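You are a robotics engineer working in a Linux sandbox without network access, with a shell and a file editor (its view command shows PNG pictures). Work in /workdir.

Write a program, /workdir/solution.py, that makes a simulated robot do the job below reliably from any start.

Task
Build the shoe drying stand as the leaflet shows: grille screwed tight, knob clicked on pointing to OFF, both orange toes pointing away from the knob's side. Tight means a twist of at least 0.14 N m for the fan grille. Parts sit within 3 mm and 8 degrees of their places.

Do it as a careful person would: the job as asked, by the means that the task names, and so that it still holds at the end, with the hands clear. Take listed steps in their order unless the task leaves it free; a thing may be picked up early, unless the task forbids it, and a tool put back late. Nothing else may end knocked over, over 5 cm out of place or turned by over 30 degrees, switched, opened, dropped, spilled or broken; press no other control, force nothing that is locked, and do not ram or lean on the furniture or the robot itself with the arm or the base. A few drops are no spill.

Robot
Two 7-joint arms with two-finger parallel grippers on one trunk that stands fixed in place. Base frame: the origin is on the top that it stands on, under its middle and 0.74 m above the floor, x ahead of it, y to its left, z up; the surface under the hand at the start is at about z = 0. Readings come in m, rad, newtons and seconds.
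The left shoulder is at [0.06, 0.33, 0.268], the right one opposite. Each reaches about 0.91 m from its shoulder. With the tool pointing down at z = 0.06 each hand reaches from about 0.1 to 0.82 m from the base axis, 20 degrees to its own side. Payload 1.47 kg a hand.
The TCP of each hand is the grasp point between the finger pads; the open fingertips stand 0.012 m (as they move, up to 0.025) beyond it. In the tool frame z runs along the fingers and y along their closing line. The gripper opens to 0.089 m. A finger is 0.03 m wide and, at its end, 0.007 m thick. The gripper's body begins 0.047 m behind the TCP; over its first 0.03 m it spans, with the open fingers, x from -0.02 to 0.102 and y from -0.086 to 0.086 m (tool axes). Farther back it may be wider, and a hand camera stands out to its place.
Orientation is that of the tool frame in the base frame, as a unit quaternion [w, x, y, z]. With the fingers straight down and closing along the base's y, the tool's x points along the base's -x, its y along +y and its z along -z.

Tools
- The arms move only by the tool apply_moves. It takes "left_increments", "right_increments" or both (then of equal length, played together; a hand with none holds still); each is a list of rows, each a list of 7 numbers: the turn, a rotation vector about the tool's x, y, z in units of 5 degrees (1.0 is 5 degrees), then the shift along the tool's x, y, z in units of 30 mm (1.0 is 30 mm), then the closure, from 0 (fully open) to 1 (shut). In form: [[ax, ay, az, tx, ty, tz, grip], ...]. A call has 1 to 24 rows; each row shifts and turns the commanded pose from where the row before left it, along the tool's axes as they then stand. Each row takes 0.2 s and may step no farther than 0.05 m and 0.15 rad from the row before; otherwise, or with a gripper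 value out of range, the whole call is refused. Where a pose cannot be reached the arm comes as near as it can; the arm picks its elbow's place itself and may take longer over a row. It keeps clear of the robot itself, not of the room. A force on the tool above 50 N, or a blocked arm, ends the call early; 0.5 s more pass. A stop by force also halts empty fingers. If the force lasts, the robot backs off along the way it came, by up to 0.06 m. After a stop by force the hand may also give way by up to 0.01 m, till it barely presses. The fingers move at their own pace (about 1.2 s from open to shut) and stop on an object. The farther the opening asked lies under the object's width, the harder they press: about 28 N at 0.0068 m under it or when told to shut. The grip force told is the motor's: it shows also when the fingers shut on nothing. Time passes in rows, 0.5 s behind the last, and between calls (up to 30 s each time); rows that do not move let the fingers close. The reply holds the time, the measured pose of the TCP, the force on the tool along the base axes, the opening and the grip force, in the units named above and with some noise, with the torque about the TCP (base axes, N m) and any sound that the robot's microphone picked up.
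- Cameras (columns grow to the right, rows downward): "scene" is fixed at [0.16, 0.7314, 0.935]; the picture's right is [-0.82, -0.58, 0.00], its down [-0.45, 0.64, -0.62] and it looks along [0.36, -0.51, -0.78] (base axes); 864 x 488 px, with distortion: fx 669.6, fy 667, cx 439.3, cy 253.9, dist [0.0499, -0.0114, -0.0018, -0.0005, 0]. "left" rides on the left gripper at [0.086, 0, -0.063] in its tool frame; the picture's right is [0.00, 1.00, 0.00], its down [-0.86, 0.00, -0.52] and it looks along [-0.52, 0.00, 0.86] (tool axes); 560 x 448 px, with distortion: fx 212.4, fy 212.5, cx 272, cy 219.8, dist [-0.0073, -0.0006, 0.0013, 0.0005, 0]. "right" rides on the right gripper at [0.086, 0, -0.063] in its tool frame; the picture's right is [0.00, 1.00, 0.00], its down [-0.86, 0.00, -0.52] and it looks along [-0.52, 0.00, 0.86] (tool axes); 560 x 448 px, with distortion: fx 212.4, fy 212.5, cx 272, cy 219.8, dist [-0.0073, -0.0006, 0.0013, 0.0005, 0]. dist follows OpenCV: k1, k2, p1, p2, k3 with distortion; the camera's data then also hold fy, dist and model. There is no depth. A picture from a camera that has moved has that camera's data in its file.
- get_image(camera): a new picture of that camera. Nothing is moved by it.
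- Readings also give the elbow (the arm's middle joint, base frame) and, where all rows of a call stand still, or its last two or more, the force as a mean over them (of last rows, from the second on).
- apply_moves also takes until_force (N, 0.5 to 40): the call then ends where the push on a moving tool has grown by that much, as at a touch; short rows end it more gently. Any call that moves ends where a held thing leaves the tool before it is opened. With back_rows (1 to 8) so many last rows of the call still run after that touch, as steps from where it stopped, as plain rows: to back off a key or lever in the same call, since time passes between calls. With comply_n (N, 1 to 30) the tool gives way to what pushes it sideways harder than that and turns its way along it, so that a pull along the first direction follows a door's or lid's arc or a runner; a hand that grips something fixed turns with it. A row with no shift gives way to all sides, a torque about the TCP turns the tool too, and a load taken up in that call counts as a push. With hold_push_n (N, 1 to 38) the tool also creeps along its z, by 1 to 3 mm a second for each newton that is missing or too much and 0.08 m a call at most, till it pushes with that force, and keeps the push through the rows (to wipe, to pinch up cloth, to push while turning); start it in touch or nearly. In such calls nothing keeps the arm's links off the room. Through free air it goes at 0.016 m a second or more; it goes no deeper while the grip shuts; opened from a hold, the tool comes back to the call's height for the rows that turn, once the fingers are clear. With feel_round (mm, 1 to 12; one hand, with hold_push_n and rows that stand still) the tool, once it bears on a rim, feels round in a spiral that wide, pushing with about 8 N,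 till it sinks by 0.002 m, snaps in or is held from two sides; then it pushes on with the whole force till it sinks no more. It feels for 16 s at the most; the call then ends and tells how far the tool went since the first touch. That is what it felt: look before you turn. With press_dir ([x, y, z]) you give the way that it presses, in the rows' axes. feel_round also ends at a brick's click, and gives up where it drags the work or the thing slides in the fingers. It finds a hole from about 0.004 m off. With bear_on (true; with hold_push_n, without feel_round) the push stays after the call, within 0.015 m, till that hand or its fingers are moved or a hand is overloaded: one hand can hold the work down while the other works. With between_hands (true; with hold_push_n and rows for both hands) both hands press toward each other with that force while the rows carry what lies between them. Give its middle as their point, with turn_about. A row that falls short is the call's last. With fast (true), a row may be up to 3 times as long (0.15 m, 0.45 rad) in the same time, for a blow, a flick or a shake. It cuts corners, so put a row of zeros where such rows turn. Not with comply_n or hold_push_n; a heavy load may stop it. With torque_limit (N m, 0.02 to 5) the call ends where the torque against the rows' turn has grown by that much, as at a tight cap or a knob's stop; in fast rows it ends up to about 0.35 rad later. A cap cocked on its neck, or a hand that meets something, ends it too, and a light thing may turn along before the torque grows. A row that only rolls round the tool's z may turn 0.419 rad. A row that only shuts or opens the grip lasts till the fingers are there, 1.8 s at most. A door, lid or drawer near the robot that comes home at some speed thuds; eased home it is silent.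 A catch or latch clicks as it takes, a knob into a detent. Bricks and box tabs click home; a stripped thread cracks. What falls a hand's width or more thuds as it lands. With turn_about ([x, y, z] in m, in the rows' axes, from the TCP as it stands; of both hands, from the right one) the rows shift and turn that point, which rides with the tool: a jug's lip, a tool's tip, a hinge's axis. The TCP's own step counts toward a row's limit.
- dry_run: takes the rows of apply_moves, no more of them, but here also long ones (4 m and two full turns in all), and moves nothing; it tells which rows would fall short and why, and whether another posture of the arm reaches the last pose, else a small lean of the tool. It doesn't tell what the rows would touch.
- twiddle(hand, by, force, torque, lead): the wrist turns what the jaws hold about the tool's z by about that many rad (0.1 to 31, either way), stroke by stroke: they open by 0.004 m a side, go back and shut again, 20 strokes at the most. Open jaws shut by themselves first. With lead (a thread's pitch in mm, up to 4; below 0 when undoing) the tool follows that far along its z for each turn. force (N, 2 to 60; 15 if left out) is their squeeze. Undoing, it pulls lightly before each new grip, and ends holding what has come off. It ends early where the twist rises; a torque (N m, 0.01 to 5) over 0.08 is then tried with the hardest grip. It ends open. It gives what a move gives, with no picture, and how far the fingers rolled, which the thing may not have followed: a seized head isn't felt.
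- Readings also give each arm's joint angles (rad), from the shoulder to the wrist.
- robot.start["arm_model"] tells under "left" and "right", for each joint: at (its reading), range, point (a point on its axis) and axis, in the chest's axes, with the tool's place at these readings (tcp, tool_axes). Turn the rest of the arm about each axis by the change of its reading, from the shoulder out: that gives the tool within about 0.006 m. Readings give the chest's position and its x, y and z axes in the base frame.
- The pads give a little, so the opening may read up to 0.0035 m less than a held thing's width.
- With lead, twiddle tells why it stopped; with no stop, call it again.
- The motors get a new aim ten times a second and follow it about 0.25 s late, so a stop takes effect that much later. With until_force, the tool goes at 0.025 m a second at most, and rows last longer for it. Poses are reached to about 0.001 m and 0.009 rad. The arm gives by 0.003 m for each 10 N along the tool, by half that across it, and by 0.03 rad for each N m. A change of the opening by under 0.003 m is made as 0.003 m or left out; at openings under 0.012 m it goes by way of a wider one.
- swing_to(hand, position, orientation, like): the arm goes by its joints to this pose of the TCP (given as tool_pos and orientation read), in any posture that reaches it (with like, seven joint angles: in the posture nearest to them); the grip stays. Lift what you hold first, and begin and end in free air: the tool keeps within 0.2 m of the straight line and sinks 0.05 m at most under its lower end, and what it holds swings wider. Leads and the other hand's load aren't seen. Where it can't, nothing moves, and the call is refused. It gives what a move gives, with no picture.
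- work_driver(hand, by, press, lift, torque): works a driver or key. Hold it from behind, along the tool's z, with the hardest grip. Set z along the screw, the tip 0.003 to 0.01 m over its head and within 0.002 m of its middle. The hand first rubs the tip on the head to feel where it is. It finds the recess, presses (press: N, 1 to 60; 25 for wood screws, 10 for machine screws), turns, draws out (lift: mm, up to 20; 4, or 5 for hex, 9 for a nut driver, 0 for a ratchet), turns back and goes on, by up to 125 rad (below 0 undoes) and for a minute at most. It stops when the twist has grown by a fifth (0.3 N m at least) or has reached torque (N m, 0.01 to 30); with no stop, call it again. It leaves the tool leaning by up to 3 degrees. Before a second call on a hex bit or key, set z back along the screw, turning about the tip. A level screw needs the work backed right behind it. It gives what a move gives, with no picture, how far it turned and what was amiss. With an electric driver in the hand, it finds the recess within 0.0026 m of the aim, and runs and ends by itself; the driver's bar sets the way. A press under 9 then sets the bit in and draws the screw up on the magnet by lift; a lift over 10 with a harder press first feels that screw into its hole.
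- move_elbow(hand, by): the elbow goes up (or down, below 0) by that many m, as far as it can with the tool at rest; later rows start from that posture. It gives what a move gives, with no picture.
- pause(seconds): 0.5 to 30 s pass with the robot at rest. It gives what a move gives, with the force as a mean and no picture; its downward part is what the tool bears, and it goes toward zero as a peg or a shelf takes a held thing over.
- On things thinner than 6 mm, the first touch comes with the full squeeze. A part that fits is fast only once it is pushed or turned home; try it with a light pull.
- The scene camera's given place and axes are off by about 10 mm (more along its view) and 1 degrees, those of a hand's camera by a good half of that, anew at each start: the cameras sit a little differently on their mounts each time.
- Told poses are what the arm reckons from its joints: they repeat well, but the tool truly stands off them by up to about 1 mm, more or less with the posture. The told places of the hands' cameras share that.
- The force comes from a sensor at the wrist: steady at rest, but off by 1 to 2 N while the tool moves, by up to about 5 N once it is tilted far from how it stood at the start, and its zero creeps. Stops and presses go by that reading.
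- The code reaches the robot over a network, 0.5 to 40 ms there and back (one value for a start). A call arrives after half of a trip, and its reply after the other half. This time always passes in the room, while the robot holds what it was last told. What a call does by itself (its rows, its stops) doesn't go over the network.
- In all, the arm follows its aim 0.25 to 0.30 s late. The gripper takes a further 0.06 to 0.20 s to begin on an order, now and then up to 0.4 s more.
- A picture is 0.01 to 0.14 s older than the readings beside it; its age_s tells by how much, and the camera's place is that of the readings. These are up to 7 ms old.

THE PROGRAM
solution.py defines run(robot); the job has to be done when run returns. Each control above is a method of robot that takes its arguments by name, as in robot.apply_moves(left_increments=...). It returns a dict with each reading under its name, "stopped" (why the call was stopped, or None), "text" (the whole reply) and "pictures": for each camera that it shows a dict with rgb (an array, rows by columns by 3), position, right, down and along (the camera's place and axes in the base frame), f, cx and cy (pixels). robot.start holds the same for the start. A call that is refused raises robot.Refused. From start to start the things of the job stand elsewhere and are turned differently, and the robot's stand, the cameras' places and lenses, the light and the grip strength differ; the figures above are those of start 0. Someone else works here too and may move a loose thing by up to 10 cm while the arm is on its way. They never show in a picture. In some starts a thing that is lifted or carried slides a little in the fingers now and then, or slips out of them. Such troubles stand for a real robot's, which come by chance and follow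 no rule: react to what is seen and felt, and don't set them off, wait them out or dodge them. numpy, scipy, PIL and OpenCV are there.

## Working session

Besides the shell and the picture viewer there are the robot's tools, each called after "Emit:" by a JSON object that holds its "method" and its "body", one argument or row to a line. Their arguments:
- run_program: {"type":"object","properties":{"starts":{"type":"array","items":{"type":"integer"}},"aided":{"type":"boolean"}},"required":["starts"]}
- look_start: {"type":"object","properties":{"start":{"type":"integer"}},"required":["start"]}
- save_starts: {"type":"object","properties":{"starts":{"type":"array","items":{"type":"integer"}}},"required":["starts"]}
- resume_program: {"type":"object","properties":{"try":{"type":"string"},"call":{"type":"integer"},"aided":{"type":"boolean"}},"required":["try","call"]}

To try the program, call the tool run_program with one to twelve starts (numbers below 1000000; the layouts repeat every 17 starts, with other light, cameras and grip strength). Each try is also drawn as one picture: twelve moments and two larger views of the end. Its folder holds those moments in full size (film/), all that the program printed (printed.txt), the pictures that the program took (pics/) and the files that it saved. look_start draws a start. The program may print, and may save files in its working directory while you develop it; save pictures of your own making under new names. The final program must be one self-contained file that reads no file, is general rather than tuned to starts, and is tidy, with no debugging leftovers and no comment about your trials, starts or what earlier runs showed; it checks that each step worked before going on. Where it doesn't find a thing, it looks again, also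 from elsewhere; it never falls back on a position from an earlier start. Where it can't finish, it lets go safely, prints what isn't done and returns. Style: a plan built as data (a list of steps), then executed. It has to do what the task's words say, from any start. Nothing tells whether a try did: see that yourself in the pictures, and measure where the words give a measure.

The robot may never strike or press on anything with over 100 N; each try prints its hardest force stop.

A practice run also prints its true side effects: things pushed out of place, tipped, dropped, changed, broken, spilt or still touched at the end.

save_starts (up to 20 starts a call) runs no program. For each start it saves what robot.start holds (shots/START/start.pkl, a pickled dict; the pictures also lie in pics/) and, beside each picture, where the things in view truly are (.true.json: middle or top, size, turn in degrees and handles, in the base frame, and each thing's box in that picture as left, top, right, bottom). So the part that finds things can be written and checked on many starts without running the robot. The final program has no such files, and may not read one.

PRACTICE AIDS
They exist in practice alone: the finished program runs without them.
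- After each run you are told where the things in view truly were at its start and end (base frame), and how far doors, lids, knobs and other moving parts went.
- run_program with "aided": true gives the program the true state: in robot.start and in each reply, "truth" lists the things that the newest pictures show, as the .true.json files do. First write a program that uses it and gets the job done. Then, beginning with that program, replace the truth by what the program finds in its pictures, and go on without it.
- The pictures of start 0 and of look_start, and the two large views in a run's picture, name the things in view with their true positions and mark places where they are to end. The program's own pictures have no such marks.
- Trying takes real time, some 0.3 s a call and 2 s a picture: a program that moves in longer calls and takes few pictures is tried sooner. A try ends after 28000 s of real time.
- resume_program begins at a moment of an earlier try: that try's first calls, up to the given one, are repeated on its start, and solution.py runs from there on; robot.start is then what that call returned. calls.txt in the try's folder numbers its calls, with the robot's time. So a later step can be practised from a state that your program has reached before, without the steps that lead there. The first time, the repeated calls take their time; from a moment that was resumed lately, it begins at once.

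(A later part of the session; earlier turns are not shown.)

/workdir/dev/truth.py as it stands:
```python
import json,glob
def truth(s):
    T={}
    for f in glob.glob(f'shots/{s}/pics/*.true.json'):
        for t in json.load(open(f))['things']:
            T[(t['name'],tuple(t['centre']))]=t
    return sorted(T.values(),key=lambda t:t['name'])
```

```bash
cd /workdir && cat src/g_watch.py
```

```text
# ---------------------------------------------------------------- keeping track of things

LEEWAY = 0.008          # by how much a thing seen from aside may seem to have moved
IN_SEAT = np.array([0.001, 0.001, 0.01, 0, 0, 0.4])
SURVEY = [(0.40, -25, 0.34, -150), (0.40, -15, 0.34, -90), (0.38, -15, 0.34, -10), (0.40, -35, 0.34, 60),
          (0.44, -35, 0.34, 145), (0.56, -35, 0.33, 100), (0.56, -30, 0.33, -140)]     # for the left arm
PARKED, AHEAD, AT_REST = (0.3, 65, 0.36), (0.46, -10, 0.38), (0.3, 5, 0.4)


class Watcher:
    """Moves the arms about, takes pictures and keeps the scene up to date."""

    def __init__(self, robot):
        readings = dict(robot.start)
        self.arms = [Arm(robot, hand, readings) for hand in HANDS]
        self.cameras = {arm: Camera() for arm in self.arms}
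        self.scene = Scene(self.arms)
        self.troubles = Trouble, robot.Refused
        self.hold = None        # how a thing is held just now
        self.suspect = None     # a place that has to be looked at before the work goes on
        self.vouched = set()    # things that one picture missed, but that were then found unmoved

    def way(self, arm, start, goal, hold):
        cloud = hold.cloud if hold else arm.cloud(arm.opening)
        legs = route(arm, start, goal, cloud, Relief(self.scene.obstacles(hold and hold.thing)))
        if legs is None:
            raise Trouble(f"no free way for the {arm.hand} arm")
        return legs

    def steer(self, arm, goal, may_unwind=True):
        """Go to a polar pose. If the shoulder comes to its end on the way, go back, unwind and set out anew."""
        for leg in self.way(arm, arm.here, goal, self.hold if self.hold and self.hold.arm is arm else None):
            start = arm.here
            try:
                arm.follow(leg)
            except Trouble as trouble:
                if not (may_unwind and abs(arm.joints[0]) > 3 and "fell short" in str(trouble)):
                    raise
                arm.follow(arm.leg(arm.here, start))
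                self.unwind(arm)
                return self.steer(arm, goal, may_unwind=False)

    @staticmethod
    def station(arm, radius, azimuth, height):
        return np.array([radius, arm.side * azimuth, height, 0, 0, np.clip(arm.here[ROLL], -120, 120)])

    def unwind(self, arm):
        """Go up high, and there swing into the plain posture."""
        with contextlib.suppress(*self.troubles):
            self.steer(arm, arm.within_reach(arm.here, AHEAD[HEIGHT] - arm.here[HEIGHT]), may_unwind=False)
            if arm.joints[5] > 0.2:
                self.steer(arm, self.station(arm, *AHEAD), may_unwind=False)
        tallest = max(part.top for part in self.scene.parts if not (self.hold and self.hold.thing is part))
        with contextlib.suppress(*self.troubles):
            if arm.here[HEIGHT] > tallest + (0.125 if self.hold else 0.07):
                arm.swing(self.station(arm, *AHEAD))

    def park(self, arm):
        if gap(arm.pose, arm.poses(self.station(arm, *PARKED)))[0] > 0.02:
            if arm.wound_up:
                self.unwind(arm)
            self.steer(arm, self.station(arm, *PARKED))

    def make_room_for(self, arm):
        """Park the other arm, and give this one a posture from which it can go anywhere."""
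        for other in self.arms:
            if other is not arm:
                self.park(other)
        if arm.wound_up or arm.drawn_back:
            self.unwind(arm)

    def look(self, arm):
        return View(arm.command("get_image", camera=arm.hand)["pictures"][arm.hand], arm, self.cameras[arm])

    def look_from(self, arm, stations):
        """A picture from each station, or from as near to it as the arm gets."""
        self.make_room_for(arm)
        views = []
        for station in stations:
            with contextlib.suppress(Trouble):
                self.steer(arm, station)
            views.append(self.look(arm))
        return views

    def look_at(self, place, height=0.2):
        """Pictures of a place from all round."""
        arm = min(self.arms, key=lambda arm: upright_at(arm, place)[RADIUS])
        rolls = np.array([-135, -45, 45, 135]) * (1 if arm.here[ROLL] < 0 else -1)
        stations = upright_at(arm, place * [1, 1, 0] + [0, 0, height]) + np.outer(rolls, np.eye(6)[ROLL])
        stations[:, [RADIUS, AZIMUTH]] = stations[:, [RADIUS, AZIMUTH]].clip([0.28, -80], [1, 80])
        relief = Relief(self.scene.obstacles())
        for _ in range(7):
            cramped = relief.margins_kept(arm, stations, arm.cloud(arm.opening)) < len(MARGINS)
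            stations = arm.within_reach(stations, 0.025 * cramped)
        return self.look_from(arm, stations)

    def survey(self):
        """Pictures of the whole table with both cameras."""
        views = []
        for arm in self.arms:
            new = self.look_from(arm, [np.array([radius, arm.side * azimuth, height, 0, 0, arm.side * roll])
                                       for radius, azimuth, height, roll in SURVEY])
            self.cameras[arm].table_colour = np.median([view.rgb[:220:4, ::4] for view in new], axis=(0, 1, 2))
            views += new
        return views

    def refit(self, thing, start, views, others, close):
        """The pose fitted from a start, and the share of the edges borne out, or None if too few of them show.
        The base's long sides fit even when it is shifted, so from close by its deck's fittings are judged too."""
        pieces = self.scene.assembly() if thing is self.scene.base else [thing]
        body = [Thing(piece.kind, start @ inverse(thing.pose) @ piece.pose) for piece in pieces]
        fit(body, views, body + others, (8, 6, 4, 3, 2) if views else (), pivot=shift(*body[0].middle))
        results = []
        for above, allowance in [(-np.inf, 0), ((DECK + 4) * MM, 0.1)][:2 if thing is self.scene.base and close else 1]:
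            shares, counts = np.transpose([support(piece, views, body + others, above) for piece in body])
            if counts.sum() > 10 + 40 * len(views):
                results.append(shares @ counts / counts.sum() + allowance)
        return body[0].pose, min(results, default=None)

    def review(self, things, views, leeway=0.0):
        """Fit the things anew where the pictures show them well, but ignore shifts within the leeway.
        Those that are not there count as lost."""
        scene, close = self.scene, len(views) == 1
        for thing in things:
            others = scene.known(thing, *scene.seated.values()) if thing is scene.base else scene.known(thing)
            shown = best_views(thing, views, others, 5)
            pose, share = self.refit(thing, thing.pose, shown, others, close)
            if share is None:
                continue
            if share < 0.5:
                trial, (offsets, blurs) = Thing(thing.kind, thing.pose), shifts_to_try(thing, shown, 0.1)
                slide(trial, shown, blurs, others, offsets)
                other_pose, other_share = self.refit(thing, trial.pose, shown, others, close)
                if (other_share or 0) > share + 0.15:
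                    pose, share = other_pose, other_share
            moved = gap(thing.pose, pose)[0]
            if share < (0.42 if thing.lost else 0.27) or (close and moved > 0.012):
                thing.lost = thing.lost or thing not in self.vouched
            elif moved >= leeway or thing.lost:
                scene.move(thing, pose)

    def review_near(self, place, view, aim=None):
        """Make sure that all round a place still stands as it is known; the thing aimed at is located anew."""
        near = [part for part in self.scene.loose
                if apart(part.middle, place) < 0.16 and not (self.hold and self.hold.thing is part)]
        if beside(self.scene.base.pose, place) < 0.12:
            near.insert(0, self.scene.base)
        for thing in near:
            self.review([thing], [view], leeway=0 if thing is aim else LEEWAY)
        self.insist_on(near)

    def insist_on(self, things):
        for thing in things:
            if thing.lost:
                self.suspect = thing.middle
                raise Trouble(f"the {thing.kind.name} is not where it was")

    def find_base(self, views, calibrate):
        seed = Volume(views, [], WORK_AREA, 0.008).likely_poses(BASE, 1)[0][1]
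        trial = settle(Thing(BASE, seed), views, [])[0]
        fit([trial], views, [], (12, 10, 8, 6, 4), calibrate=calibrate)
        trial = settle(trial, views, [])[0]
        fit([trial], views, [], (6, 4, 3, 2.5), calibrate=calibrate)
        if support(trial, views, [])[0] > 0.35:
            self.scene.move(self.scene.base, trial.pose)

    def find_standing(self, kinds, views):
        for kind in kinds:
            lost = [thing for thing in self.scene.lost if thing.kind is kind]
            for thing, found in zip(lost, search(kind, len(lost), views, self.scene.known()) if lost else []):
                self.scene.move(thing, found.pose)

    def find_seated(self, views):
        """Note the parts that have ended up in a seat after all."""
        scene = self.scene
        for seat, part in itertools.product(SEATS, scene.parts):
            free = seat not in scene.seated and part not in scene.seated.values() and seat.kind is part.kind
            near = part.upright and apart(part.pose[:3, 3], seat.pose(scene.base)[:3, 3]) < 0.01
            if free and near and (seat.on is None or seat.on in scene.seated):
                before = part.pose, part.lost
                if self.gauge(part, seat, views) < (seat.proud + 3) * MM:
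                    scene.seated[seat] = part
                else:
                    part.pose, part.lost = before

    def get_bearings(self):
        """Find everything for the first time, and learn from it how the cameras sit on the hands."""
        scene, views = self.scene, self.survey()
        self.find_base(views, calibrate=True)
        if scene.base.lost:
            raise Trouble("the base is not to be seen")
        for _ in range(2):
            self.find_standing([LEAFLET, *PARTS], views)
            fit(scene.known(scene.leaflet), views, scene.known(), (3, 2.5, 2), calibrate=True)
        scene.map_table(views)

    def update_base(self, views):
        self.review([self.scene.base], views, LEEWAY)
        if self.scene.base.lost:
            self.find_base(views, calibrate=False)
        self.find_standing([LEAFLET], views)
        return not self.scene.base.lost

    def update(self, place):
        """Bring the scene round a place up to date from close pictures; tell which parts have turned up."""
        scene, views, found = self.scene, self.look_at(place), []
        if self.update_base(views):
            self.review([part for part in scene.loose if apart(part.middle, place) < 0.25], views, LEEWAY)
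            self.find_seated(views)
            for part in scene.parts:
                pose = Rummage(part.kind, views, scene).find(part) if part.lost else None
                if pose is not None:
                    scene.move(part, pose)
                    found.append(part)
                    self.find_seated(views)
        return found

    def examine(self, place):
        """Look round a place; what turns up far to the side of it is looked at again from close by."""
        for part in self.update(place):
            if part in self.scene.loose and apart(part.middle, place) > 0.15:
                part.lost = True
                self.update(part.middle)

    def likely_places(self):
        """Where to look for what is lost: where a survey shows something unaccounted for, then all over."""
        views = self.survey()
        if self.update_base(views):
            for part in self.scene.parts:
                places = Rummage(part.kind, views, self.scene).patches() if part.lost else []
                yield from (place for place in places if part.lost)
        yield from block((0.2, 0.45, 0.7), (0.4, 0.13, -0.13, -0.4), [0])

    def take_stock(self):
        """Know where everything is, looking first where the last trouble arose."""
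        scene = self.scene
        if scene.table is None:
            self.get_bearings()
        doubted = {thing: thing.pose for thing in scene.lost}
        if self.suspect is not None:
            for part in scene.loose:
                part.lost = np.linalg.norm(part.middle - self.suspect) < 0.01
            self.examine(self.suspect)
            self.suspect = None
        places = self.likely_places()
        while scene.lost:
            place = next(places, None)
            if place is None:
                raise Trouble(f"the {scene.lost[0].kind.name} is not to be seen")
            self.examine(place)
        self.vouched |= {thing for thing, pose in doubted.items() if gap(pose, thing.pose)[0] < 0.004}

    def gauge(self, part, seat, views):
        """Find how a part sits in its seat; tell by how much it stands too high, or inf if it is not rightly in."""
        home, others = seat.pose(self.scene.base), self.scene.known(part)
        lowest = home @ turn("z", heading(inverse(home) @ part.pose))
        trials = [Thing(part.kind, shift(z=height * MM) @ lowest) for height in np.linspace(0, seat.entry, 4)]
        for trial in trials:
            fit([trial], views, others, (6, 5, 4, 3, 3, 2), doubt=IN_SEAT)
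        shares = [support(trial, views, others)[0] for trial in trials]
        part.pose, part.lost = trials[np.argmax(shares)].pose, max(shares) < 0.3
        error = inverse(home) @ part.pose
        askew = not part.kind.round and abs(wrap(heading(error), part.kind.period)) > 20
        return np.inf if part.lost or askew or np.hypot(*error[:2, 3]) > 0.004 else error[2, 3]
```

```bash
cd /workdir && cat dev/lib.py dev/calls.py dev/tail.py; ls runs | tail -30
```

```text
import sys,glob,pickle,json,time,os;sys.path.insert(0,'/workdir/dev')
import u
from truth import truth
for _f in sorted(glob.glob('/workdir/src/*.py')): exec(compile(open(_f).read(),_f,'exec'))
np.set_printoptions(suppress=True,precision=2,linewidth=170)
KIND={'drying stand base':BASE,'long air duct':LONG_DUCT,'short air duct':SHORT_DUCT,'shoe nozzle':NOZZLE,'glove paddle':PADDLE,'odor filter':FILTER,'timer knob':KNOB,'fan grille':GRILLE,'fan wheel':FAN}
def true_things(s):
    return [Thing(KIND[t['name']],shift(*t['centre'][:2])@turn('z',t['yaw'])@shift(0,-0.0145 if t['name']=='shoe nozzle' else 0)) for t in truth(s%17)]
def start_of(s):
    d=glob.glob(f'/workdir/runs/01[012]_start{s}')[0];st=pickle.load(open(d+'/log.pkl','rb'))[0]['start']
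    st['pictures']={h:json.load(open(d+f'/pics/000_{h}.json')) for h in HANDS};return st
def load_survey(s,mounts=None):
    d=glob.glob(f'/workdir/runs/01[012]_start{s}')[0];L=pickle.load(open(d+'/log.pkl','rb'));st=start_of(s)
    fs=[f for f in sorted(glob.glob(d+'/pics/*.png')) if not f.split('/')[-1].startswith('000') and 'scene' not in f]
    C={h:Camera(mounts[h].copy() if mounts else np.eye(4)) for h in HANDS};V=[]
    for f,l in zip(fs,[l for l in L if l['tag']=='view']):
        V.append(View({**l['pic'],'rgb':cv2.imread(f)[:,:,::-1]},Arm(None,l['hand'],{**st,**l['read']}),C[l['hand']]))
    for c in C.values(): c.table_colour=np.median(np.vstack([v.rgb[:220:4,::4].reshape(-1,3) for v in V if v.camera is c]),0)
    return V
def draw(v,things,z=2,g=0.8):
    im=cv2.resize(u.gam(v.rgb.clip(0,255),g),None,fx=z,fy=z,interpolation=cv2.INTER_CUBIC)
    for t in things:
        o,w,p,_=v.evidence(t,things,3)
        for q,oo,ww in zip(v.project(p)[0],o,w): cv2.circle(im,tuple(int(x) for x in (q+.5)*z),1 if z>1 else 0,(0,255,0) if abs(oo)<1 and ww>.1 else (255,0,0),-1)
    return im
def perr(a,b):
    p=a.kind.period;return np.r_[(a.pose[:2,3]-b.pose[:2,3])*1000,wrap(heading(a.pose)-heading(b.pose),p) if p else 0]
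class Run:
    def __init__(s,d):
        s.d=d=glob.glob(f'/workdir/runs/{d}*')[0];s.start,s.L=pickle.load(open(d+'/rec.pkl','rb'))
        s.cams={h:Camera(*c) for h,c in pickle.load(open(d+'/cams.pkl','rb')).items()}
        s.files=[f for f in sorted(glob.glob(d+'/pics/*.png'),key=lambda f:int(f.split('/')[-1].split('_')[0])) if not f.split('/')[-1].startswith('000')]
        s.shots=[];rd=dict(s.start);pics=rd['pictures']
        for n,kw,r in s.L:
            if isinstance(r,str): continue
            rd={**rd,**r}
            if n=='get_image': s.shots.append((kw['camera'],r['pictures'][kw['camera']],{**rd,'pictures':pics},r.get('truth')))
    def arm(s,p):
        h,pic,rd,_=s.shots[p-1];a=Arm(None,h,dict(s.start));a.readings=rd;return a
    def view(s,p):
        h,pic,rd,_=s.shots[p-1]
        return View({**pic,'rgb':cv2.imread(s.files[p-1])[:,:,::-1]},s.arm(p),s.cams[h])
    def truth(s,p,kind=None): return [t for t in s.shots[p-1][3] if kind is None or KIND.get(t['name']) is kind]
    def things(s,p,kind=None):
        out=[]
        for t in s.truth(p,kind):
            k=KIND.get(t['name'])
            if k:
                L=np.vstack(k.shape.solids);out.append(Thing(k,shift(*t['centre'])@turn('z',t['yaw'])@shift(*-(L.min(0)+L.max(0))/2)))
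        return out
def crop(v,t,r=40,z=6,others=(),g=.8):
    c=v.project(t.middle)[0];x0,y0=np.clip(c.astype(int)-r,0,np.array(v.size)-2*r)
    im=cv2.resize(u.gam(v.rgb[y0:y0+2*r,x0:x0+2*r],g),None,fx=z,fy=z,interpolation=cv2.INTER_CUBIC)
    for q in v.project(v.contour(t,list(others),1.5)[0])[0]: cv2.circle(im,tuple(int(x) for x in (q-[x0,y0]+.5)*z),1,(0,255,0),-1)
    return im
def nearest(R,p,kind):
    a=R.arm(p);T=R.things(p,kind);return min(T,key=lambda t:np.linalg.norm((t.middle-a.pose[:3,3])*[1,1,.3])) if T else None
import sys,pickle,numpy as np
from scipy.spatial.transform import Rotation as R
np.set_printoptions(suppress=True,precision=2,linewidth=200)
st,L=pickle.load(open(sys.argv[1]+'/rec.pkl','rb'))
for i in range(int(sys.argv[2]),int(sys.argv[3])+1):
    n,kw,r=L[i-1]
    if isinstance(r,str): print(i,n,r); continue
    if n in('dry_run','get_image'): print(i,n); continue
    h=kw.get('hand') or kw.get('camera') or ('left' if 'left_increments' in kw else 'right')
    rows=np.array(kw.get(h+'_increments',[[0]*7]))
    q=r[h+'_orientation'];M=R.from_quat(q[1:]+q[:1]).as_matrix()
    print(i,n[:6],h[0],f"t={r['clock']:.0f}",len(rows),'rot',rows[:,:3].sum(0)*5,'mm',rows[:,3:6].sum(0)*30,{k:v for k,v in kw.items() if 'incr' not in k and k!='camera'},'->',(np.array(r[h+'_tool_pos'])*1000).round(1),'z',np.degrees(M[:2,2]).round(1),'yaw %.1f'%np.degrees(np.arctan2(-M[1,0],-M[0,0])),'F',r[h+'_ft_force'],'w',r[h+'_opening'],'elb',np.array(r[h+'_elbow']).round(2) if len(sys.argv)>4 else '',(r.get('stopped') or '')[:30])


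import pickle as _pk, time as _time, traceback as _tb
_run = run
_T = []
def _tr(*a): _T.append(' '.join(str(x) for x in a))
_NAMES={'base':'drying stand base','long duct':'long air duct','short duct':'short air duct','nozzle':'shoe nozzle','paddle':'glove paddle','filter':'odor filter','knob':'timer knob','grille':'fan grille','fan wheel':'fan wheel'}
class _Rec:
    def __init__(s, robot): s.r=robot; s.start=robot.start; s.Refused=robot.Refused; s.log=[]; s.truth=[]; s.pics=0
    def strip(s,r):
        r=dict(r); r['pictures']={c:{k:v for k,v in p.items() if k!='rgb'} for c,p in r.get('pictures',{}).items()}; return r
    def __getattr__(s, name):
        f=getattr(s.r,name)
        def call(**kw):
            try: r=f(**kw)
            except s.r.Refused as e: s.log.append((name,kw,str(e))); _tr('  REFUSED',name,e); raise
            s.log.append((name,kw,s.strip(r)))
            if name=='get_image': s.truth=r.get('truth',[]); s.pics+=1
            h=kw.get('hand') or ('left' if 'left_increments' in kw else 'right')
            opts={k:v for k,v in kw.items() if not k.endswith('increments') and k not in('hand','position','orientation','like')}
            extra=[l[:130].replace('the force on the tool changed by as much as was asked; the commanded pose now','force').split(' lies ')[0].split('hand): ')[-1].replace('tool went since the first touch','went').split('; the comm')[0] for l in r['text'].split('\n') if l and not l.startswith(('clock','left_','right_','chest','truth','left joints','right joints','every row','hardest press','stops so far'))]
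            if name=='dry_run':
                if extra: _tr('    dry',*extra[:1])
            elif name!='get_image' and (extra or set(opts)-{'until_force'}) and (extra or opts.get('hold_push_n')!=1):
                _tr(f"    #{len(s.log)} {h[0]} {opts} z={r[h+'_tool_pos'][2]} F={r[h+'_ft_force']} M={r[h+'_torque']} w={r[h+'_opening']}",*extra)
            return r
        return call
def _err(th):
    c=[t for t in _rec.truth if t['name']==_NAMES.get(th.kind.name)]
    if not c: return ''
    P=apply(th.pose,np.vstack(th.kind.shape.solids)); L=np.vstack(th.kind.shape.solids); m=apply(th.pose,(L.min(0)+L.max(0))/2)
    t=min(c,key=lambda t:np.linalg.norm(np.array(t['centre'])-m))
    return f"err={((m-t['centre'])*1000).round(1)} yaw={round(wrap(heading(th.pose)-t['yaw'],th.kind.period),1) if th.kind.period else 0} tilt={t.get('tilt')}"
def _hook(cls,name,before=None,after=None):
    f=getattr(cls,name)
    def g(s,*a,**k):
        if before: before(s,*a)
        r=f(s,*a,**k)
        if after: after(s,r,*a)
        return r
    setattr(cls,name,g)
_support=support
def support(thing,views,blockers,*a):
    r=_support(thing,views,blockers,*a); import sys
    c=sys._getframe(1).f_code.co_name; c=sys._getframe(2).f_code.co_name if c=='<listcomp>' else c
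    if c=='refit' and (r[0]>.33 or r[1]<50 or thing.pose[2,3]>.04): pass
    elif c in('refit','carry') : _tr(f"      {c} {thing.kind.name} p{_rec.pics} n{len(views)} {r[0]:.2f}/{r[1]}",_err(thing))
    return r
_hook(Builder,'take',lambda s,h,*a:_tr(f"TAKE #{len(_rec.log)} t={h.arm.readings['clock']} {h.thing.kind.name} {h.arm.hand} {h.arm.polar(h.tool).round(2)} cost {h.cost:.1f}"),lambda s,r,h,*a:_tr('    held',f"p{_rec.pics} w={h.arm.opening}",_err(h.thing),'grip',(h.grip[:3,3]*1000).round(1)))
_hook(Builder,'regauge',lambda s,v:_G.append(s.hold.grip),lambda s,r,v:_tr(f"    regauge p{_rec.pics} sup={_support(s.hold.thing,[v],[])[0]:.2f}",'SLID %s'%np.round(to_step(s.hold.grip@inverse(_G[-1]))*[1e3,1e3,1e3,57,57,57],1) if s.hold.grip is not _G[-1] else '',_err(s.hold.thing)))
_G=[]
_hook(Builder,'insert',lambda s,m:_tr(f"  INSERT {m.seat.name} {m.hold.arm.polar(m.tool).round(2)} home z={m.tool[2,3]:.4f}"))
_hook(Builder,'set_down',lambda s,m:_tr(f"  SETDOWN {m.hold.arm.polar(m.tool).round(2)}"))
_hook(Watcher,'gauge',None,lambda s,r,p,seat,v:_tr(f"    gauge {seat.name} p{_rec.pics} {r*1000:.1f} sup={_support(p,v,s.scene.known(p))[0]:.2f}",_err(p)))
_hook(Watcher,'look_at',lambda s,p,*a:_tr('LOOK AT',np.round(p,2)))
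_hook(Arm,'swing',lambda s,p:_tr('  SWING',s.hand,s.joints),lambda s,r,p:_tr('     ->',s.joints,s.here.round(2)))
_hook(Builder,'press',lambda s,p,seat:_tr('  PRESS',seat.name))
_hook(Builder,'nudge',lambda s,m:_tr(f'NUDGE #{len(_rec.log)}',m.hold.thing.kind.name,m.hold.arm.hand,m.hold.arm.polar(m.hold.tool).round(2),(m.goal-m.hold.thing.pose)[:2,3].round(3)))
_hook(Watcher,'survey',lambda s:_tr('SURVEY'))
_init=Trouble.__init__
def _i(s,*a): _tr('!!! TROUBLE',f'#{len(_rec.log)} p{_rec.pics}',*a); _init(s,*a)
Trouble.__init__=_i
_B=[]
import builtins as _bi, sys as _sys
def print(*a,**k):
    e=_sys.exc_info()[1]
    if e is not None and not isinstance(e,(Trouble,_rec.Refused)): _bi.print('BUG',_tb.format_exc()[-700:]); _tr(_tb.format_exc())
    _bi.print(*a,**k)
_hook(Builder,'__init__',lambda s,r:_B.append(s))
def _check(robot):
    T=robot.get_image(camera='scene')['truth']; b=[t for t in T if t['name']==_NAMES['base']][0]
    B=shift(*b['centre'][:2])@turn('z',b['yaw']); out=[]; worst=0; wy=0
    for seat in SEATS:
        L=np.vstack(seat.kind.shape.solids); m=np.array(seat.place)*MM+(L.min(0)+L.max(0))/2
        c=[t for t in T if t['name']==_NAMES[seat.kind.name]]
        if not c: out.append(seat.name+' unseen'); continue
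        t=min(c,key=lambda t:np.linalg.norm(apply(inverse(B),t['centre'])-m)); e=(apply(inverse(B),t['centre'])-m)*1000
        y=wrap(t['yaw']-b['yaw'],seat.kind.period) if seat.kind.period else 0
        worst=max(worst,np.linalg.norm(e)); wy=max(wy,abs(y),t.get('tilt') or 0)
        if np.linalg.norm(e)>2.2 or abs(y)>3 or (t.get('tilt') or 0)>2: out.append(f"{seat.name} {e.round(1)} yaw {y:.0f} tilt {t.get('tilt')}")
    print(f'CHECK worst {worst:.1f} mm {wy:.0f} deg',*out,sep='; ')
def run(robot):
    global _rec
    np.set_printoptions(suppress=True,linewidth=200)
    _rec=_Rec(robot); t=_time.process_time()
    try: _run(_rec)
    except Exception: print(_tb.format_exc()[-900:]); _tr(_tb.format_exc())
    finally:
        if 'truth' in robot.start: _check(robot)
        for l in [l for n,k,r in _rec.log if isinstance(r,dict) for l in r['text'].split('\n') if 'hardest press' in l][-1:]: print(l)
        _el=[r[h+'_elbow'][2] for n,k,r in _rec.log if isinstance(r,dict) for h in HANDS if h+'_elbow' in r]
        print(f'elbow {min(_el):.2f} t={[r["clock"] for n,k,r in _rec.log if isinstance(r,dict) and "clock" in r][-1]:.0f}',end=' ')
        print(f'cpu {_time.process_time()-t:.0f}s calls {len(_rec.log)} pics {_rec.pics}')
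        _pk.dump((_rec.strip(robot.start),_rec.log),open('rec.pkl','wb')); _pk.dump({a.hand:(c.correction,c.table_colour) for a,c in _B[0].cameras.items()},open('cams.pkl','wb')); open('trace.txt','w').write('\n'.join(_T)+'\n')
029_start118
030_start119
030_start120
030_start121
030_start122
030_start123
030_start124
030_start125
030_start126
031_start110
031_start113
031_start116
031_start119
032_start110
032_start113
032_start116
032_start119
033_start40
033_start41
033_start42
033_start43
033_start44
033_start45
033_start46
033_start47
033_start48
033_start49
033_start50
033_start51
034_start40
```

```bash
cd /workdir && cat src/d_sight.py
```

```text
# ---------------------------------------------------------------- fitting shapes to pictures

ON_TOP = np.array([0.02, 0.02, 0, 0, 0, 0.5])      # how far a pose may be off: shifts (m) and turns (rad)
ANYHOW = np.array([0.02] * 3 + [0.5] * 3)
CAMERA_DOUBT = np.array([0.008] * 3 + [0.012] * 3)


@dataclass(eq=False)
class Camera:
    """What is learnt about a hand's camera: the error of its told place, and how the table looks to it."""
    correction: np.ndarray = field(default_factory=lambda: np.eye(4))
    table_colour: np.ndarray = None


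class View:
    """One picture of a hand's camera, freed of the lens's distortion."""

    def __init__(self, picture, arm, camera):
        axes = np.array([picture["right"], picture["down"], picture["along"]]).T
        self.told = frame(Rotation.from_matrix(axes).as_matrix(), picture["position"])
        self.camera = camera
        self.gripper = Thing(Kind("hand", hand_shape(round(arm.opening / MM)), "black"), arm.pose)
        self.focal = picture["f"]
        self.lens = np.array([[self.focal, 0, picture["cx"]], [0, picture.get("fy", self.focal), picture["cy"]],
                              [0, 0, 1]])
        self.size = picture["rgb"].shape[1::-1]
        maps = cv2.initUndistortRectifyMap(self.lens, np.array(picture.get("dist", np.zeros(5))), None, self.lens,
                                           self.size, cv2.CV_32FC1)
        smooth = cv2.GaussianBlur(np.asarray(picture["rgb"], np.float32), (0, 0), 0.6)
        rgb = cv2.remap(smooth, *maps, cv2.INTER_CUBIC, borderMode=cv2.BORDER_REPLICATE).clip(0, 255)
        red, green, blue = cv2.split(rgb)
        self.rgb = rgb.astype(np.float16)
        self.channels = cv2.merge([(red + green + blue) / 3, red - green, (red + green) / 2 - blue])
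        self.kept_slopes = {}

    @property
    def pose(self):
        return self.told @ self.camera.correction

    def colours(self):
        """For each named colour, a picture of where it is seen; all are judged against the table's."""
        relative = (self.rgb.astype(np.float32) + 4) / (self.camera.table_colour + 4)
        red, green, blue = cv2.split(np.log(relative))
        light, redness, blueness = relative.mean(2), red - green, blue - (red + green) / 2
        rough = cv2.morphologyEx(light, cv2.MORPH_GRADIENT, np.ones((5, 5))) > 0.12
        neutral = (abs(redness) < 0.2) & (blueness > -0.25) & (blueness < 0.5)
        bare = neutral & (light > 0.6) & (blueness < 0.16) & ~rough
        table = (abs(redness) < 0.15) & (light > 0.6) & (blueness > -0.35) & (blueness < 0.14)
        masks = {"table": table, "black": light < 0.33, "white": neutral & (light > 0.55) & ~bare,
                 "grey": neutral & (light > 0.25) & (light < 0.85) & (blueness > 0.04) & ~bare,
                 "pale": neutral & (light > 0.15) & ~bare, "light": neutral & (light > 0.65),
                 "orange": redness > 0.35, "blue": (blueness > 0.55) & (redness < -0.25),
                 "green": (redness < -0.2) & (blueness < -0.1)}
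        return {name: mask.astype(np.uint8) for name, mask in masks.items()}

    def lens_from(self, pose):
        """The matrix from points in a frame to pixels times depth."""
        return self.lens @ (inverse(self.pose) @ pose)[:3]

    def project(self, points):
        """The pixels of points, and whether they lie within the picture."""
        local = apply(self.lens_from(np.eye(4)), points)
        pixels = local[..., :2] / np.maximum(local[..., 2:], 0.005)
        return pixels, (local[..., 2] > 0.03) & ((pixels > 6) & (pixels < np.array(self.size) - 7)).all(-1)

    def uncovered(self, things):
        """A picture of where neither these things nor the gripper are seen."""
        mask = np.ones(self.size[::-1], np.uint8)
        for thing in [self.gripper, *things]:
            for solid in thing.kind.shape.solids:
                points = apply(self.lens_from(thing.pose), solid)
                front, behind = points[points[:, 2] > 0.01], points[points[:, 2] <= 0.01, None]
                cut = front + (behind - front) * (front[:, 2:] - 0.01) / (front[:, 2:] - behind[..., 2:])
                points = np.vstack([front, *cut])
                if len(points):
                    pixels = (points[:, :2] / points[:, 2:]).round().astype(np.int32)
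                    cv2.fillConvexPoly(mask, cv2.convexHull(pixels), 0)
        return cv2.erode(mask, np.ones((3, 3)))

    def unhidden(self, points, blockers):
        eye = self.pose[:3, 3]
        rays = points - eye
        directions, result = unit(rays), np.ones(len(points), bool)
        for thing in [self.gripper, *blockers]:
            shape, to_middle = thing.kind.shape, thing.middle - eye
            if (to_middle @ to_middle - np.maximum(directions @ to_middle, 0) ** 2 < shape.radius ** 2).any():
                result &= shape.hits(apply(inverse(thing.pose), eye), rays @ thing.pose[:3, :3], 0.0015).min(0) > 1
        return result

    def sees(self, points, blockers):
        points = np.atleast_2d(points)
        return self.project(points)[1] & self.unhidden(points, blockers)

    def pixel_size(self, point):
        return np.linalg.norm(point - self.pose[:3, 3]) / self.focal

    def contour(self, thing, blockers, spacing=2.0):
        """Points on the thing's outline and marks that should show, their outward normals in the picture,
        and whether they belong to a mark."""
        shape = (thing.kind.on_side if abs(thing.pose[2, 2]) < 0.35 else None) or thing.kind.shape
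        eye = apply(inverse(thing.pose), self.pose[:3, 3])
        starts, ends = shape.points[shape.ends.T]
        toward = unit(starts - eye)
        facing, other_facing = dot(shape.face, toward), dot(shape.other_face, toward)
        edges = np.flatnonzero(np.where(shape.owner < 0, facing < -0.3, facing * other_facing < 0))
        lengths = np.linalg.norm(toward[edges] - unit(ends[edges] - eye), axis=1) * self.focal
        way = np.r_[0, np.cumsum(lengths)]
        steps = np.arange(spacing / 2, way[-1], spacing)
        index = np.searchsorted(way, steps) - 1
        edges, share = edges[index], (steps - way[index]) / lengths[index]
        along, outward, owner = (ends - starts)[edges], shape.outward[edges], shape.owner[edges]
        local, marked = starts[edges] + along * share[:, None], owner < 0

        entries = shape.hits(eye, local + outward * 0.0006 * ~marked[:, None] - eye)
        entries[owner[~marked], np.flatnonzero(~marked)] = np.inf
        depth = (1 - entries.min(0, initial=np.inf)) * np.linalg.norm(local - eye, axis=1)
        points = apply(thing.pose, local)
        (pixels, onward, outer), inside = self.project(
            apply(thing.pose, np.stack([local, local + unit(along) * 1e-4, local + outward * 1e-4])))
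        normals = unit(onward - pixels)[:, ::-1] * [1, -1]
        normals *= np.sign(dot(normals, outer - pixels))[:, None]
        shown = inside[0] & np.where(marked, depth < 0.006, np.isinf(depth))
        shown[shown] = self.unhidden(points[shown], [other for other in blockers if other is not thing])
        return points[shown], normals[shown], marked[shown]

    def edges_near(self, points, normals, marked, reach):
        """How far along its normal the best edge lies from each point (pixels), and how strong it is."""
        pixels = self.project(points)[0]
        offsets = np.arange(-reach - 1, reach + 1.01, 0.25)
        lines = pixels[:, None] + normals[:, None] * offsets[:, None]
        tangents = normals[:, None, ::-1] * [-1, 1]
        profiles = sum(cv2.remap(self.channels, (lines + side * tangents).astype(np.float32), None, cv2.INTER_CUBIC,
                                 borderMode=cv2.BORDER_REPLICATE) for side in (-1, 0, 1)) / 3
        slopes, offsets = (profiles[:, 6:] - profiles[:, :-6]) / 1.5, offsets[4:-4]
        slopes = np.where(marked[:, None], np.maximum(slopes[..., 0], 0), np.linalg.norm(slopes, axis=2))
        before, here, after = slopes[:, :-2], slopes[:, 1:-1], slopes[:, 2:]
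        peaks = here * ((here > before) & (here >= after))
        best = np.arange(len(points)), (peaks * np.exp(-0.5 * (offsets / (0.6 * reach)) ** 2)).argmax(1)
        fine = 0.125 * (before - after)[best] / np.minimum((before - 2 * here + after)[best], -1e-6)
        return offsets[best[1]] + np.clip(fine, -0.25, 0.25), peaks[best]

    def slopes(self, blur):
        """The blurred picture's slopes to the right and down, in 64ths. To spare memory, few blurs are kept."""
        if blur not in self.kept_slopes:
            smooth = cv2.GaussianBlur(self.channels, (0, 0), 0.7 * blur) if blur > 1 else self.channels
            new = [cv2.Scharr(smooth, -1, *order, scale=2 * blur).astype(np.int16) for order in ((1, 0), (0, 1))]
            self.kept_slopes = {key: kept for key, kept in self.kept_slopes.items() if key == 1} | {blur: new}
        return self.kept_slopes[blur]

    def agreement(self, points, normals, marked, blur):
        """From 0 to 1, how well the picture's slopes at the points agree with edges that have these normals."""
        pixels = self.project(points)[0].astype(np.float32)
        right, down = (cv2.remap(slope, pixels, None, cv2.INTER_LINEAR) / np.float32(64) for slope in self.slopes(blur))
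        across = right * normals[:, :1] + down * normals[:, 1:]
        share = dot(across, across) / (dot(right, right) + dot(down, down) + 9)
        return share ** 2 * (~marked | (across[..., 0] > 0))

    def evidence(self, thing, blockers, reach):
        """Offsets of the picture's edges from the thing's, their weights, and the change of each
        offset with a shift of its point."""
        points, normals, marked = self.contour(thing, blockers, max(2.0, reach / 2))
        if len(points) < 6:
            return np.zeros(0), np.zeros(0), np.zeros((0, 3)), np.zeros((0, 3))
        offsets, strengths = self.edges_near(points, normals, marked, reach)
        local = apply(inverse(self.pose), points)
        rates = np.c_[normals, -dot(normals, local[:, :2]) / local[:, 2]] * self.focal / local[:, 2:]
        return offsets, np.clip((strengths - 1.5) / 8, 0, 1), points, rates @ self.pose[:3, :3].T


def leverage(points, rates, pivot):
    return np.c_[rates @ pivot[:3, :3], np.cross(points - pivot[:3, 3], rates) @ pivot[:3, :3]]


def fit(things, views, blockers, reaches, doubt=ON_TOP, pivot=None, calibrate=False):
    """Move the things till their edges lie on those in the pictures, looking ever less far for these.
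    With a `pivot`, they move as one body about it. With `calibrate`, the cameras' places are corrected too."""
    cameras = list(dict.fromkeys(view.camera for view in views))
    bodies = [[thing] for thing in things] if pivot is None else [things]
    doubts = np.concatenate([doubt] * len(bodies) + [CAMERA_DOUBT * calibrate] * len(cameras))
    free, moved = np.flatnonzero(doubts), np.zeros(len(doubts))
    for reach in reaches:
        matrix, pull, step = np.zeros((len(doubts), len(doubts))), np.zeros(len(doubts)), np.zeros(len(doubts))
        pivots = [shift(*body[0].pose[:3, 3]) if pivot is None else pivot for body in bodies]
        for (number, body), view in itertools.product(enumerate(bodies), views):
            offsets, weights, points, rates = map(np.concatenate, zip(*(
                view.evidence(thing, blockers, reach) for thing in body)))
            weights = weights / (1 + (4 * offsets / reach) ** 2)
            columns = np.r_[6 * number + np.arange(6), 6 * (len(bodies) + cameras.index(view.camera)) + np.arange(6)]
            slopes = np.c_[leverage(points, rates, pivots[number]), -leverage(points, rates, view.pose)]
            matrix[np.ix_(columns, columns)] += slopes.T @ (slopes * weights[:, None])
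            pull[columns] += slopes.T @ (offsets * weights)
        stiffness = 4 / doubts[free] ** 2
        step[free] = np.linalg.solve(matrix[np.ix_(free, free)] + np.diag(stiffness),
                                     pull[free] - stiffness * moved[free])
        moved += step
        changes = [from_step(change) for change in step.reshape(-1, 6)]
        for body, about, change in zip(bodies, pivots, changes):
            for thing in body:
                thing.pose = about @ change @ inverse(about) @ thing.pose
        for camera, change in zip(cameras, changes[len(bodies):]):
            camera.correction = camera.correction @ change


def support(thing, views, blockers, above=-np.inf):
    """The share of the thing's edges (above a height) that the pictures bear out, and on how many points that rests."""
    total = count = 0
    for view in views:
        contour = view.contour(thing, blockers)
        points, normals, marked = (column[contour[0][:, 2] > above] for column in contour)
        if len(points):
            slack = max(1.0, 0.0006 / view.pixel_size(thing.middle))
            offsets = view.edges_near(points, normals, marked, 2.5 * slack)[0]
            total += view.agreement(points[None], normals, marked, 1)[0] @ np.exp(-(offsets / slack / 1.4) ** 2)
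            count += len(points)
    return total / (count + 3), count


# ---------------------------------------------------------------- searching

WORK_AREA = (0.05, -0.8), (1.1, 0.9)


def probes(kind):
    """Points that should show a certain colour when the thing stands on the table: (point, colour, weight)."""
    shape = kind.shape
    result = [(np.array(point) * MM, colour, 0.5 / len(kind.spots)) for point, colour in kind.spots]
    if kind.colour is None:
        return result
    result += [(point, kind.colour, 1 / len(shape.inner)) for point in shape.inner]
    hull, middle = ConvexHull(shape.points[:, :2]), shape.middle * [1, 1, 0]
    for ray in circle(1, 0, steps=24):
        rates = np.maximum(hull.equations[:, :2] @ ray[:2], 1e-6)
        reach = ((0.015 - hull.equations @ [*middle[:2], 1]) / rates).min()
        result.append((middle + ray * reach, "table", 0.5 / 24))
    return result


def summits(scores, count, spacing):
    """So many cells that score best, each some cells apart from the others."""
    scores, (rows, columns) = scores.copy(), np.indices(scores.shape)
    for _ in range(count):
        i, j = np.unravel_index(scores.argmax(), scores.shape)
        scores[np.hypot(rows - i, columns - j) < spacing] = 0
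        yield i, j


class Volume:
    """What several pictures say about the colour of each point above an area of the table."""

    def __init__(self, views, known, area, cell):
        self.views, self.cell, self.corner = views, cell, np.array(area[0], float)
        self.counts = tuple(int(n) for n in np.ceil((np.array(area[1]) - self.corner) / cell))
        self.masks = [view.uncovered(known) for view in views]
        self.layers = {}

    def paint(self, view, mask, height, colour):
        """A picture that is 2 where the colour is seen, 1 where it is not, and 0 where the view is blocked."""
        return mask * (1 + view.colours[colour])

    def layer(self, height, colour):
        key = round(height / self.cell), colour
        if key not in self.layers:
            cells = np.array([[0, self.cell, self.corner[0]], [self.cell, 0, self.corner[1]],
                              [0, 0, key[0] * self.cell], [0, 0, 1]])
            rows, columns = np.ogrid[:self.counts[0], :self.counts[1]]
            votes, weights = 0.1, 0.4
            for view, mask in zip(self.views, self.masks):
                mapping = view.lens_from(np.eye(4)) @ cells
                depth = (mapping[2, 0] * columns + mapping[2, 1] * rows + mapping[2, 2]).astype(np.float32)
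                seen = cv2.warpPerspective(self.paint(view, mask, height, colour), mapping, self.counts[::-1],
                                           flags=cv2.WARP_INVERSE_MAP | cv2.INTER_NEAREST)
                weight = (seen > 0) * (depth > 0.03) * np.minimum(0.2 / (depth * depth + 1e-4), 2)
                votes, weights = votes + weight * (seen > 1), weights + weight
            self.layers[key] = votes / weights
        return self.layers[key]

    def likely_poses(self, kind, count):
        """The upright poses in which the colours fit best, with a score up to 1."""
        points = probes(kind)
        yaws = np.arange(0, kind.period or 1, np.clip(np.degrees(1.5 * self.cell / kind.shape.radius), 5, 15))
        scores = np.zeros((len(yaws), *self.counts), np.float32)
        margin = int(2 * kind.shape.radius / self.cell) + 8
        for point, colour, weight in points:
            layer = np.pad(self.layer(point[2], colour) * weight, margin)
            for score, yaw in zip(scores, yaws):
                i, j = (apply(turn("z", yaw), point)[:2] / self.cell).round().astype(int) + margin
                score += layer[i:i + self.counts[0], j:j + self.counts[1]]
        best = scores.max(0) / sum(weight for *_, weight in points)
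        peaks = summits(best * (best == ndimage.maximum_filter(best, 7)), count, 4)
        return [(best[i, j], shift(*(self.corner + np.array([i, j]) * self.cell))
                 @ turn("z", yaws[scores[:, i, j].argmax()])) for i, j in peaks]


def best_views(thing, views, blockers, count):
    """The views that show the thing largest and least hidden."""
    points = apply(thing.pose, thing.kind.shape.cloud[:: len(thing.kind.shape.cloud) // 12])
    others = [other for other in blockers if other is not thing]
    merit = {view: view.sees(points, others).mean() ** 2 / view.pixel_size(thing.middle) for view in views}
    return sorted((view for view in views if merit[view] > 0), key=merit.get, reverse=True)[:count]


def turned(thing, degrees):
    """The thing turned about the upright through its middle."""
    return Thing(thing.kind, shift(*thing.middle) @ turn("z", degrees) @ shift(*-thing.middle) @ thing.pose)


def slide(trial, views, blurs, blockers, offsets):
    """Shift a thing by that offset which lays its edges best on the blurred pictures'; tell how well they agree."""
    contours = [view.contour(trial, blockers, 2.5 * blur) for view, blur in zip(views, blurs)]
    total = sum(view.agreement(points + offsets[:, None], normals, marked, blur).sum(1)
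                for view, blur, (points, normals, marked) in zip(views, blurs, contours) if len(points))
    trial.pose = shift(*offsets[np.argmax(total)]) @ trial.pose
    return np.max(total) / (sum(len(points) for points, *_ in contours) + 3)


def shifts_to_try(thing, views, farthest):
    """Level shifts on a grid that suits the thing's size, and for each view the blur that suits the grid."""
    step = max(0.002, thing.kind.shape.radius / 28)
    span = round(min(thing.kind.shape.radius / 2, farthest) / step)
    offsets = block(range(-span, span + 1), range(-span, span + 1), [0]) * step
    return (offsets[np.linalg.norm(offsets, axis=1) < (span + 0.5) * step],
            [max(1, round(step / view.pixel_size(thing.middle))) for view in views])


def settle(rough, views, known):
    """From a rough pose, try all turns and small shifts, and fit the best few; give the winner and its support."""
    views = best_views(rough, views, known, 5)
    if not views:
        return rough, 0.0
    offsets, blurs = shifts_to_try(rough, views, 0.03)
    near = [other for other in known if other.kind.shape.radius > 0.1]
    trials = [turned(rough, angle) for angle in range(0, rough.kind.period or 1, 10)]
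    scores = [slide(trial, views, blurs, near, offsets) for trial in trials]
    peaks = np.flatnonzero(scores == ndimage.maximum_filter1d(scores, 5, mode="wrap"))
    trials = [trials[i] for i in sorted(peaks, key=lambda i: -scores[i])[:3]]
    reaches = np.geomspace(3 * max(blurs), 2.5, 2 + max(blurs))
    for trial in trials:
        fit([trial], views, known, reaches)
    supports = [support(trial, views, known)[0] for trial in trials]
    return trials[np.argmax(supports)], max(supports)


def overlap(one, other):
    """Whether a good part of one thing would lie within the other."""
    inner = (one.kind.shape.cloud[::5] + one.kind.shape.middle) / 2
    return (other.kind.shape.distance(apply(inverse(other.pose) @ one.pose, inner)) < 0).mean() > 0.15


def search(kind, count, views, known):
    """Up to so many things of a kind that stand on the table, other than the known ones."""
    volume = Volume(views, known, WORK_AREA, 0.008 if kind.shape.radius > 0.1 else 0.004)
    found = {}
    for colour_score, pose in volume.likely_poses(kind, count + 3):
        if colour_score < 0.55 or sum(score > 0.6 for score in found.values()) >= count:
            break
        thing, score = settle(Thing(kind, pose), views, known)
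        rivals = [other for other in found if overlap(thing, other) or overlap(other, thing)]
        if score > max([0.36] + [found[other] for other in rivals]) and not any(overlap(thing, k) for k in known):
            found = {other: found[other] for other in found if other not in rivals} | {thing: score}
    return sorted(found, key=found.get, reverse=True)[:count]
```

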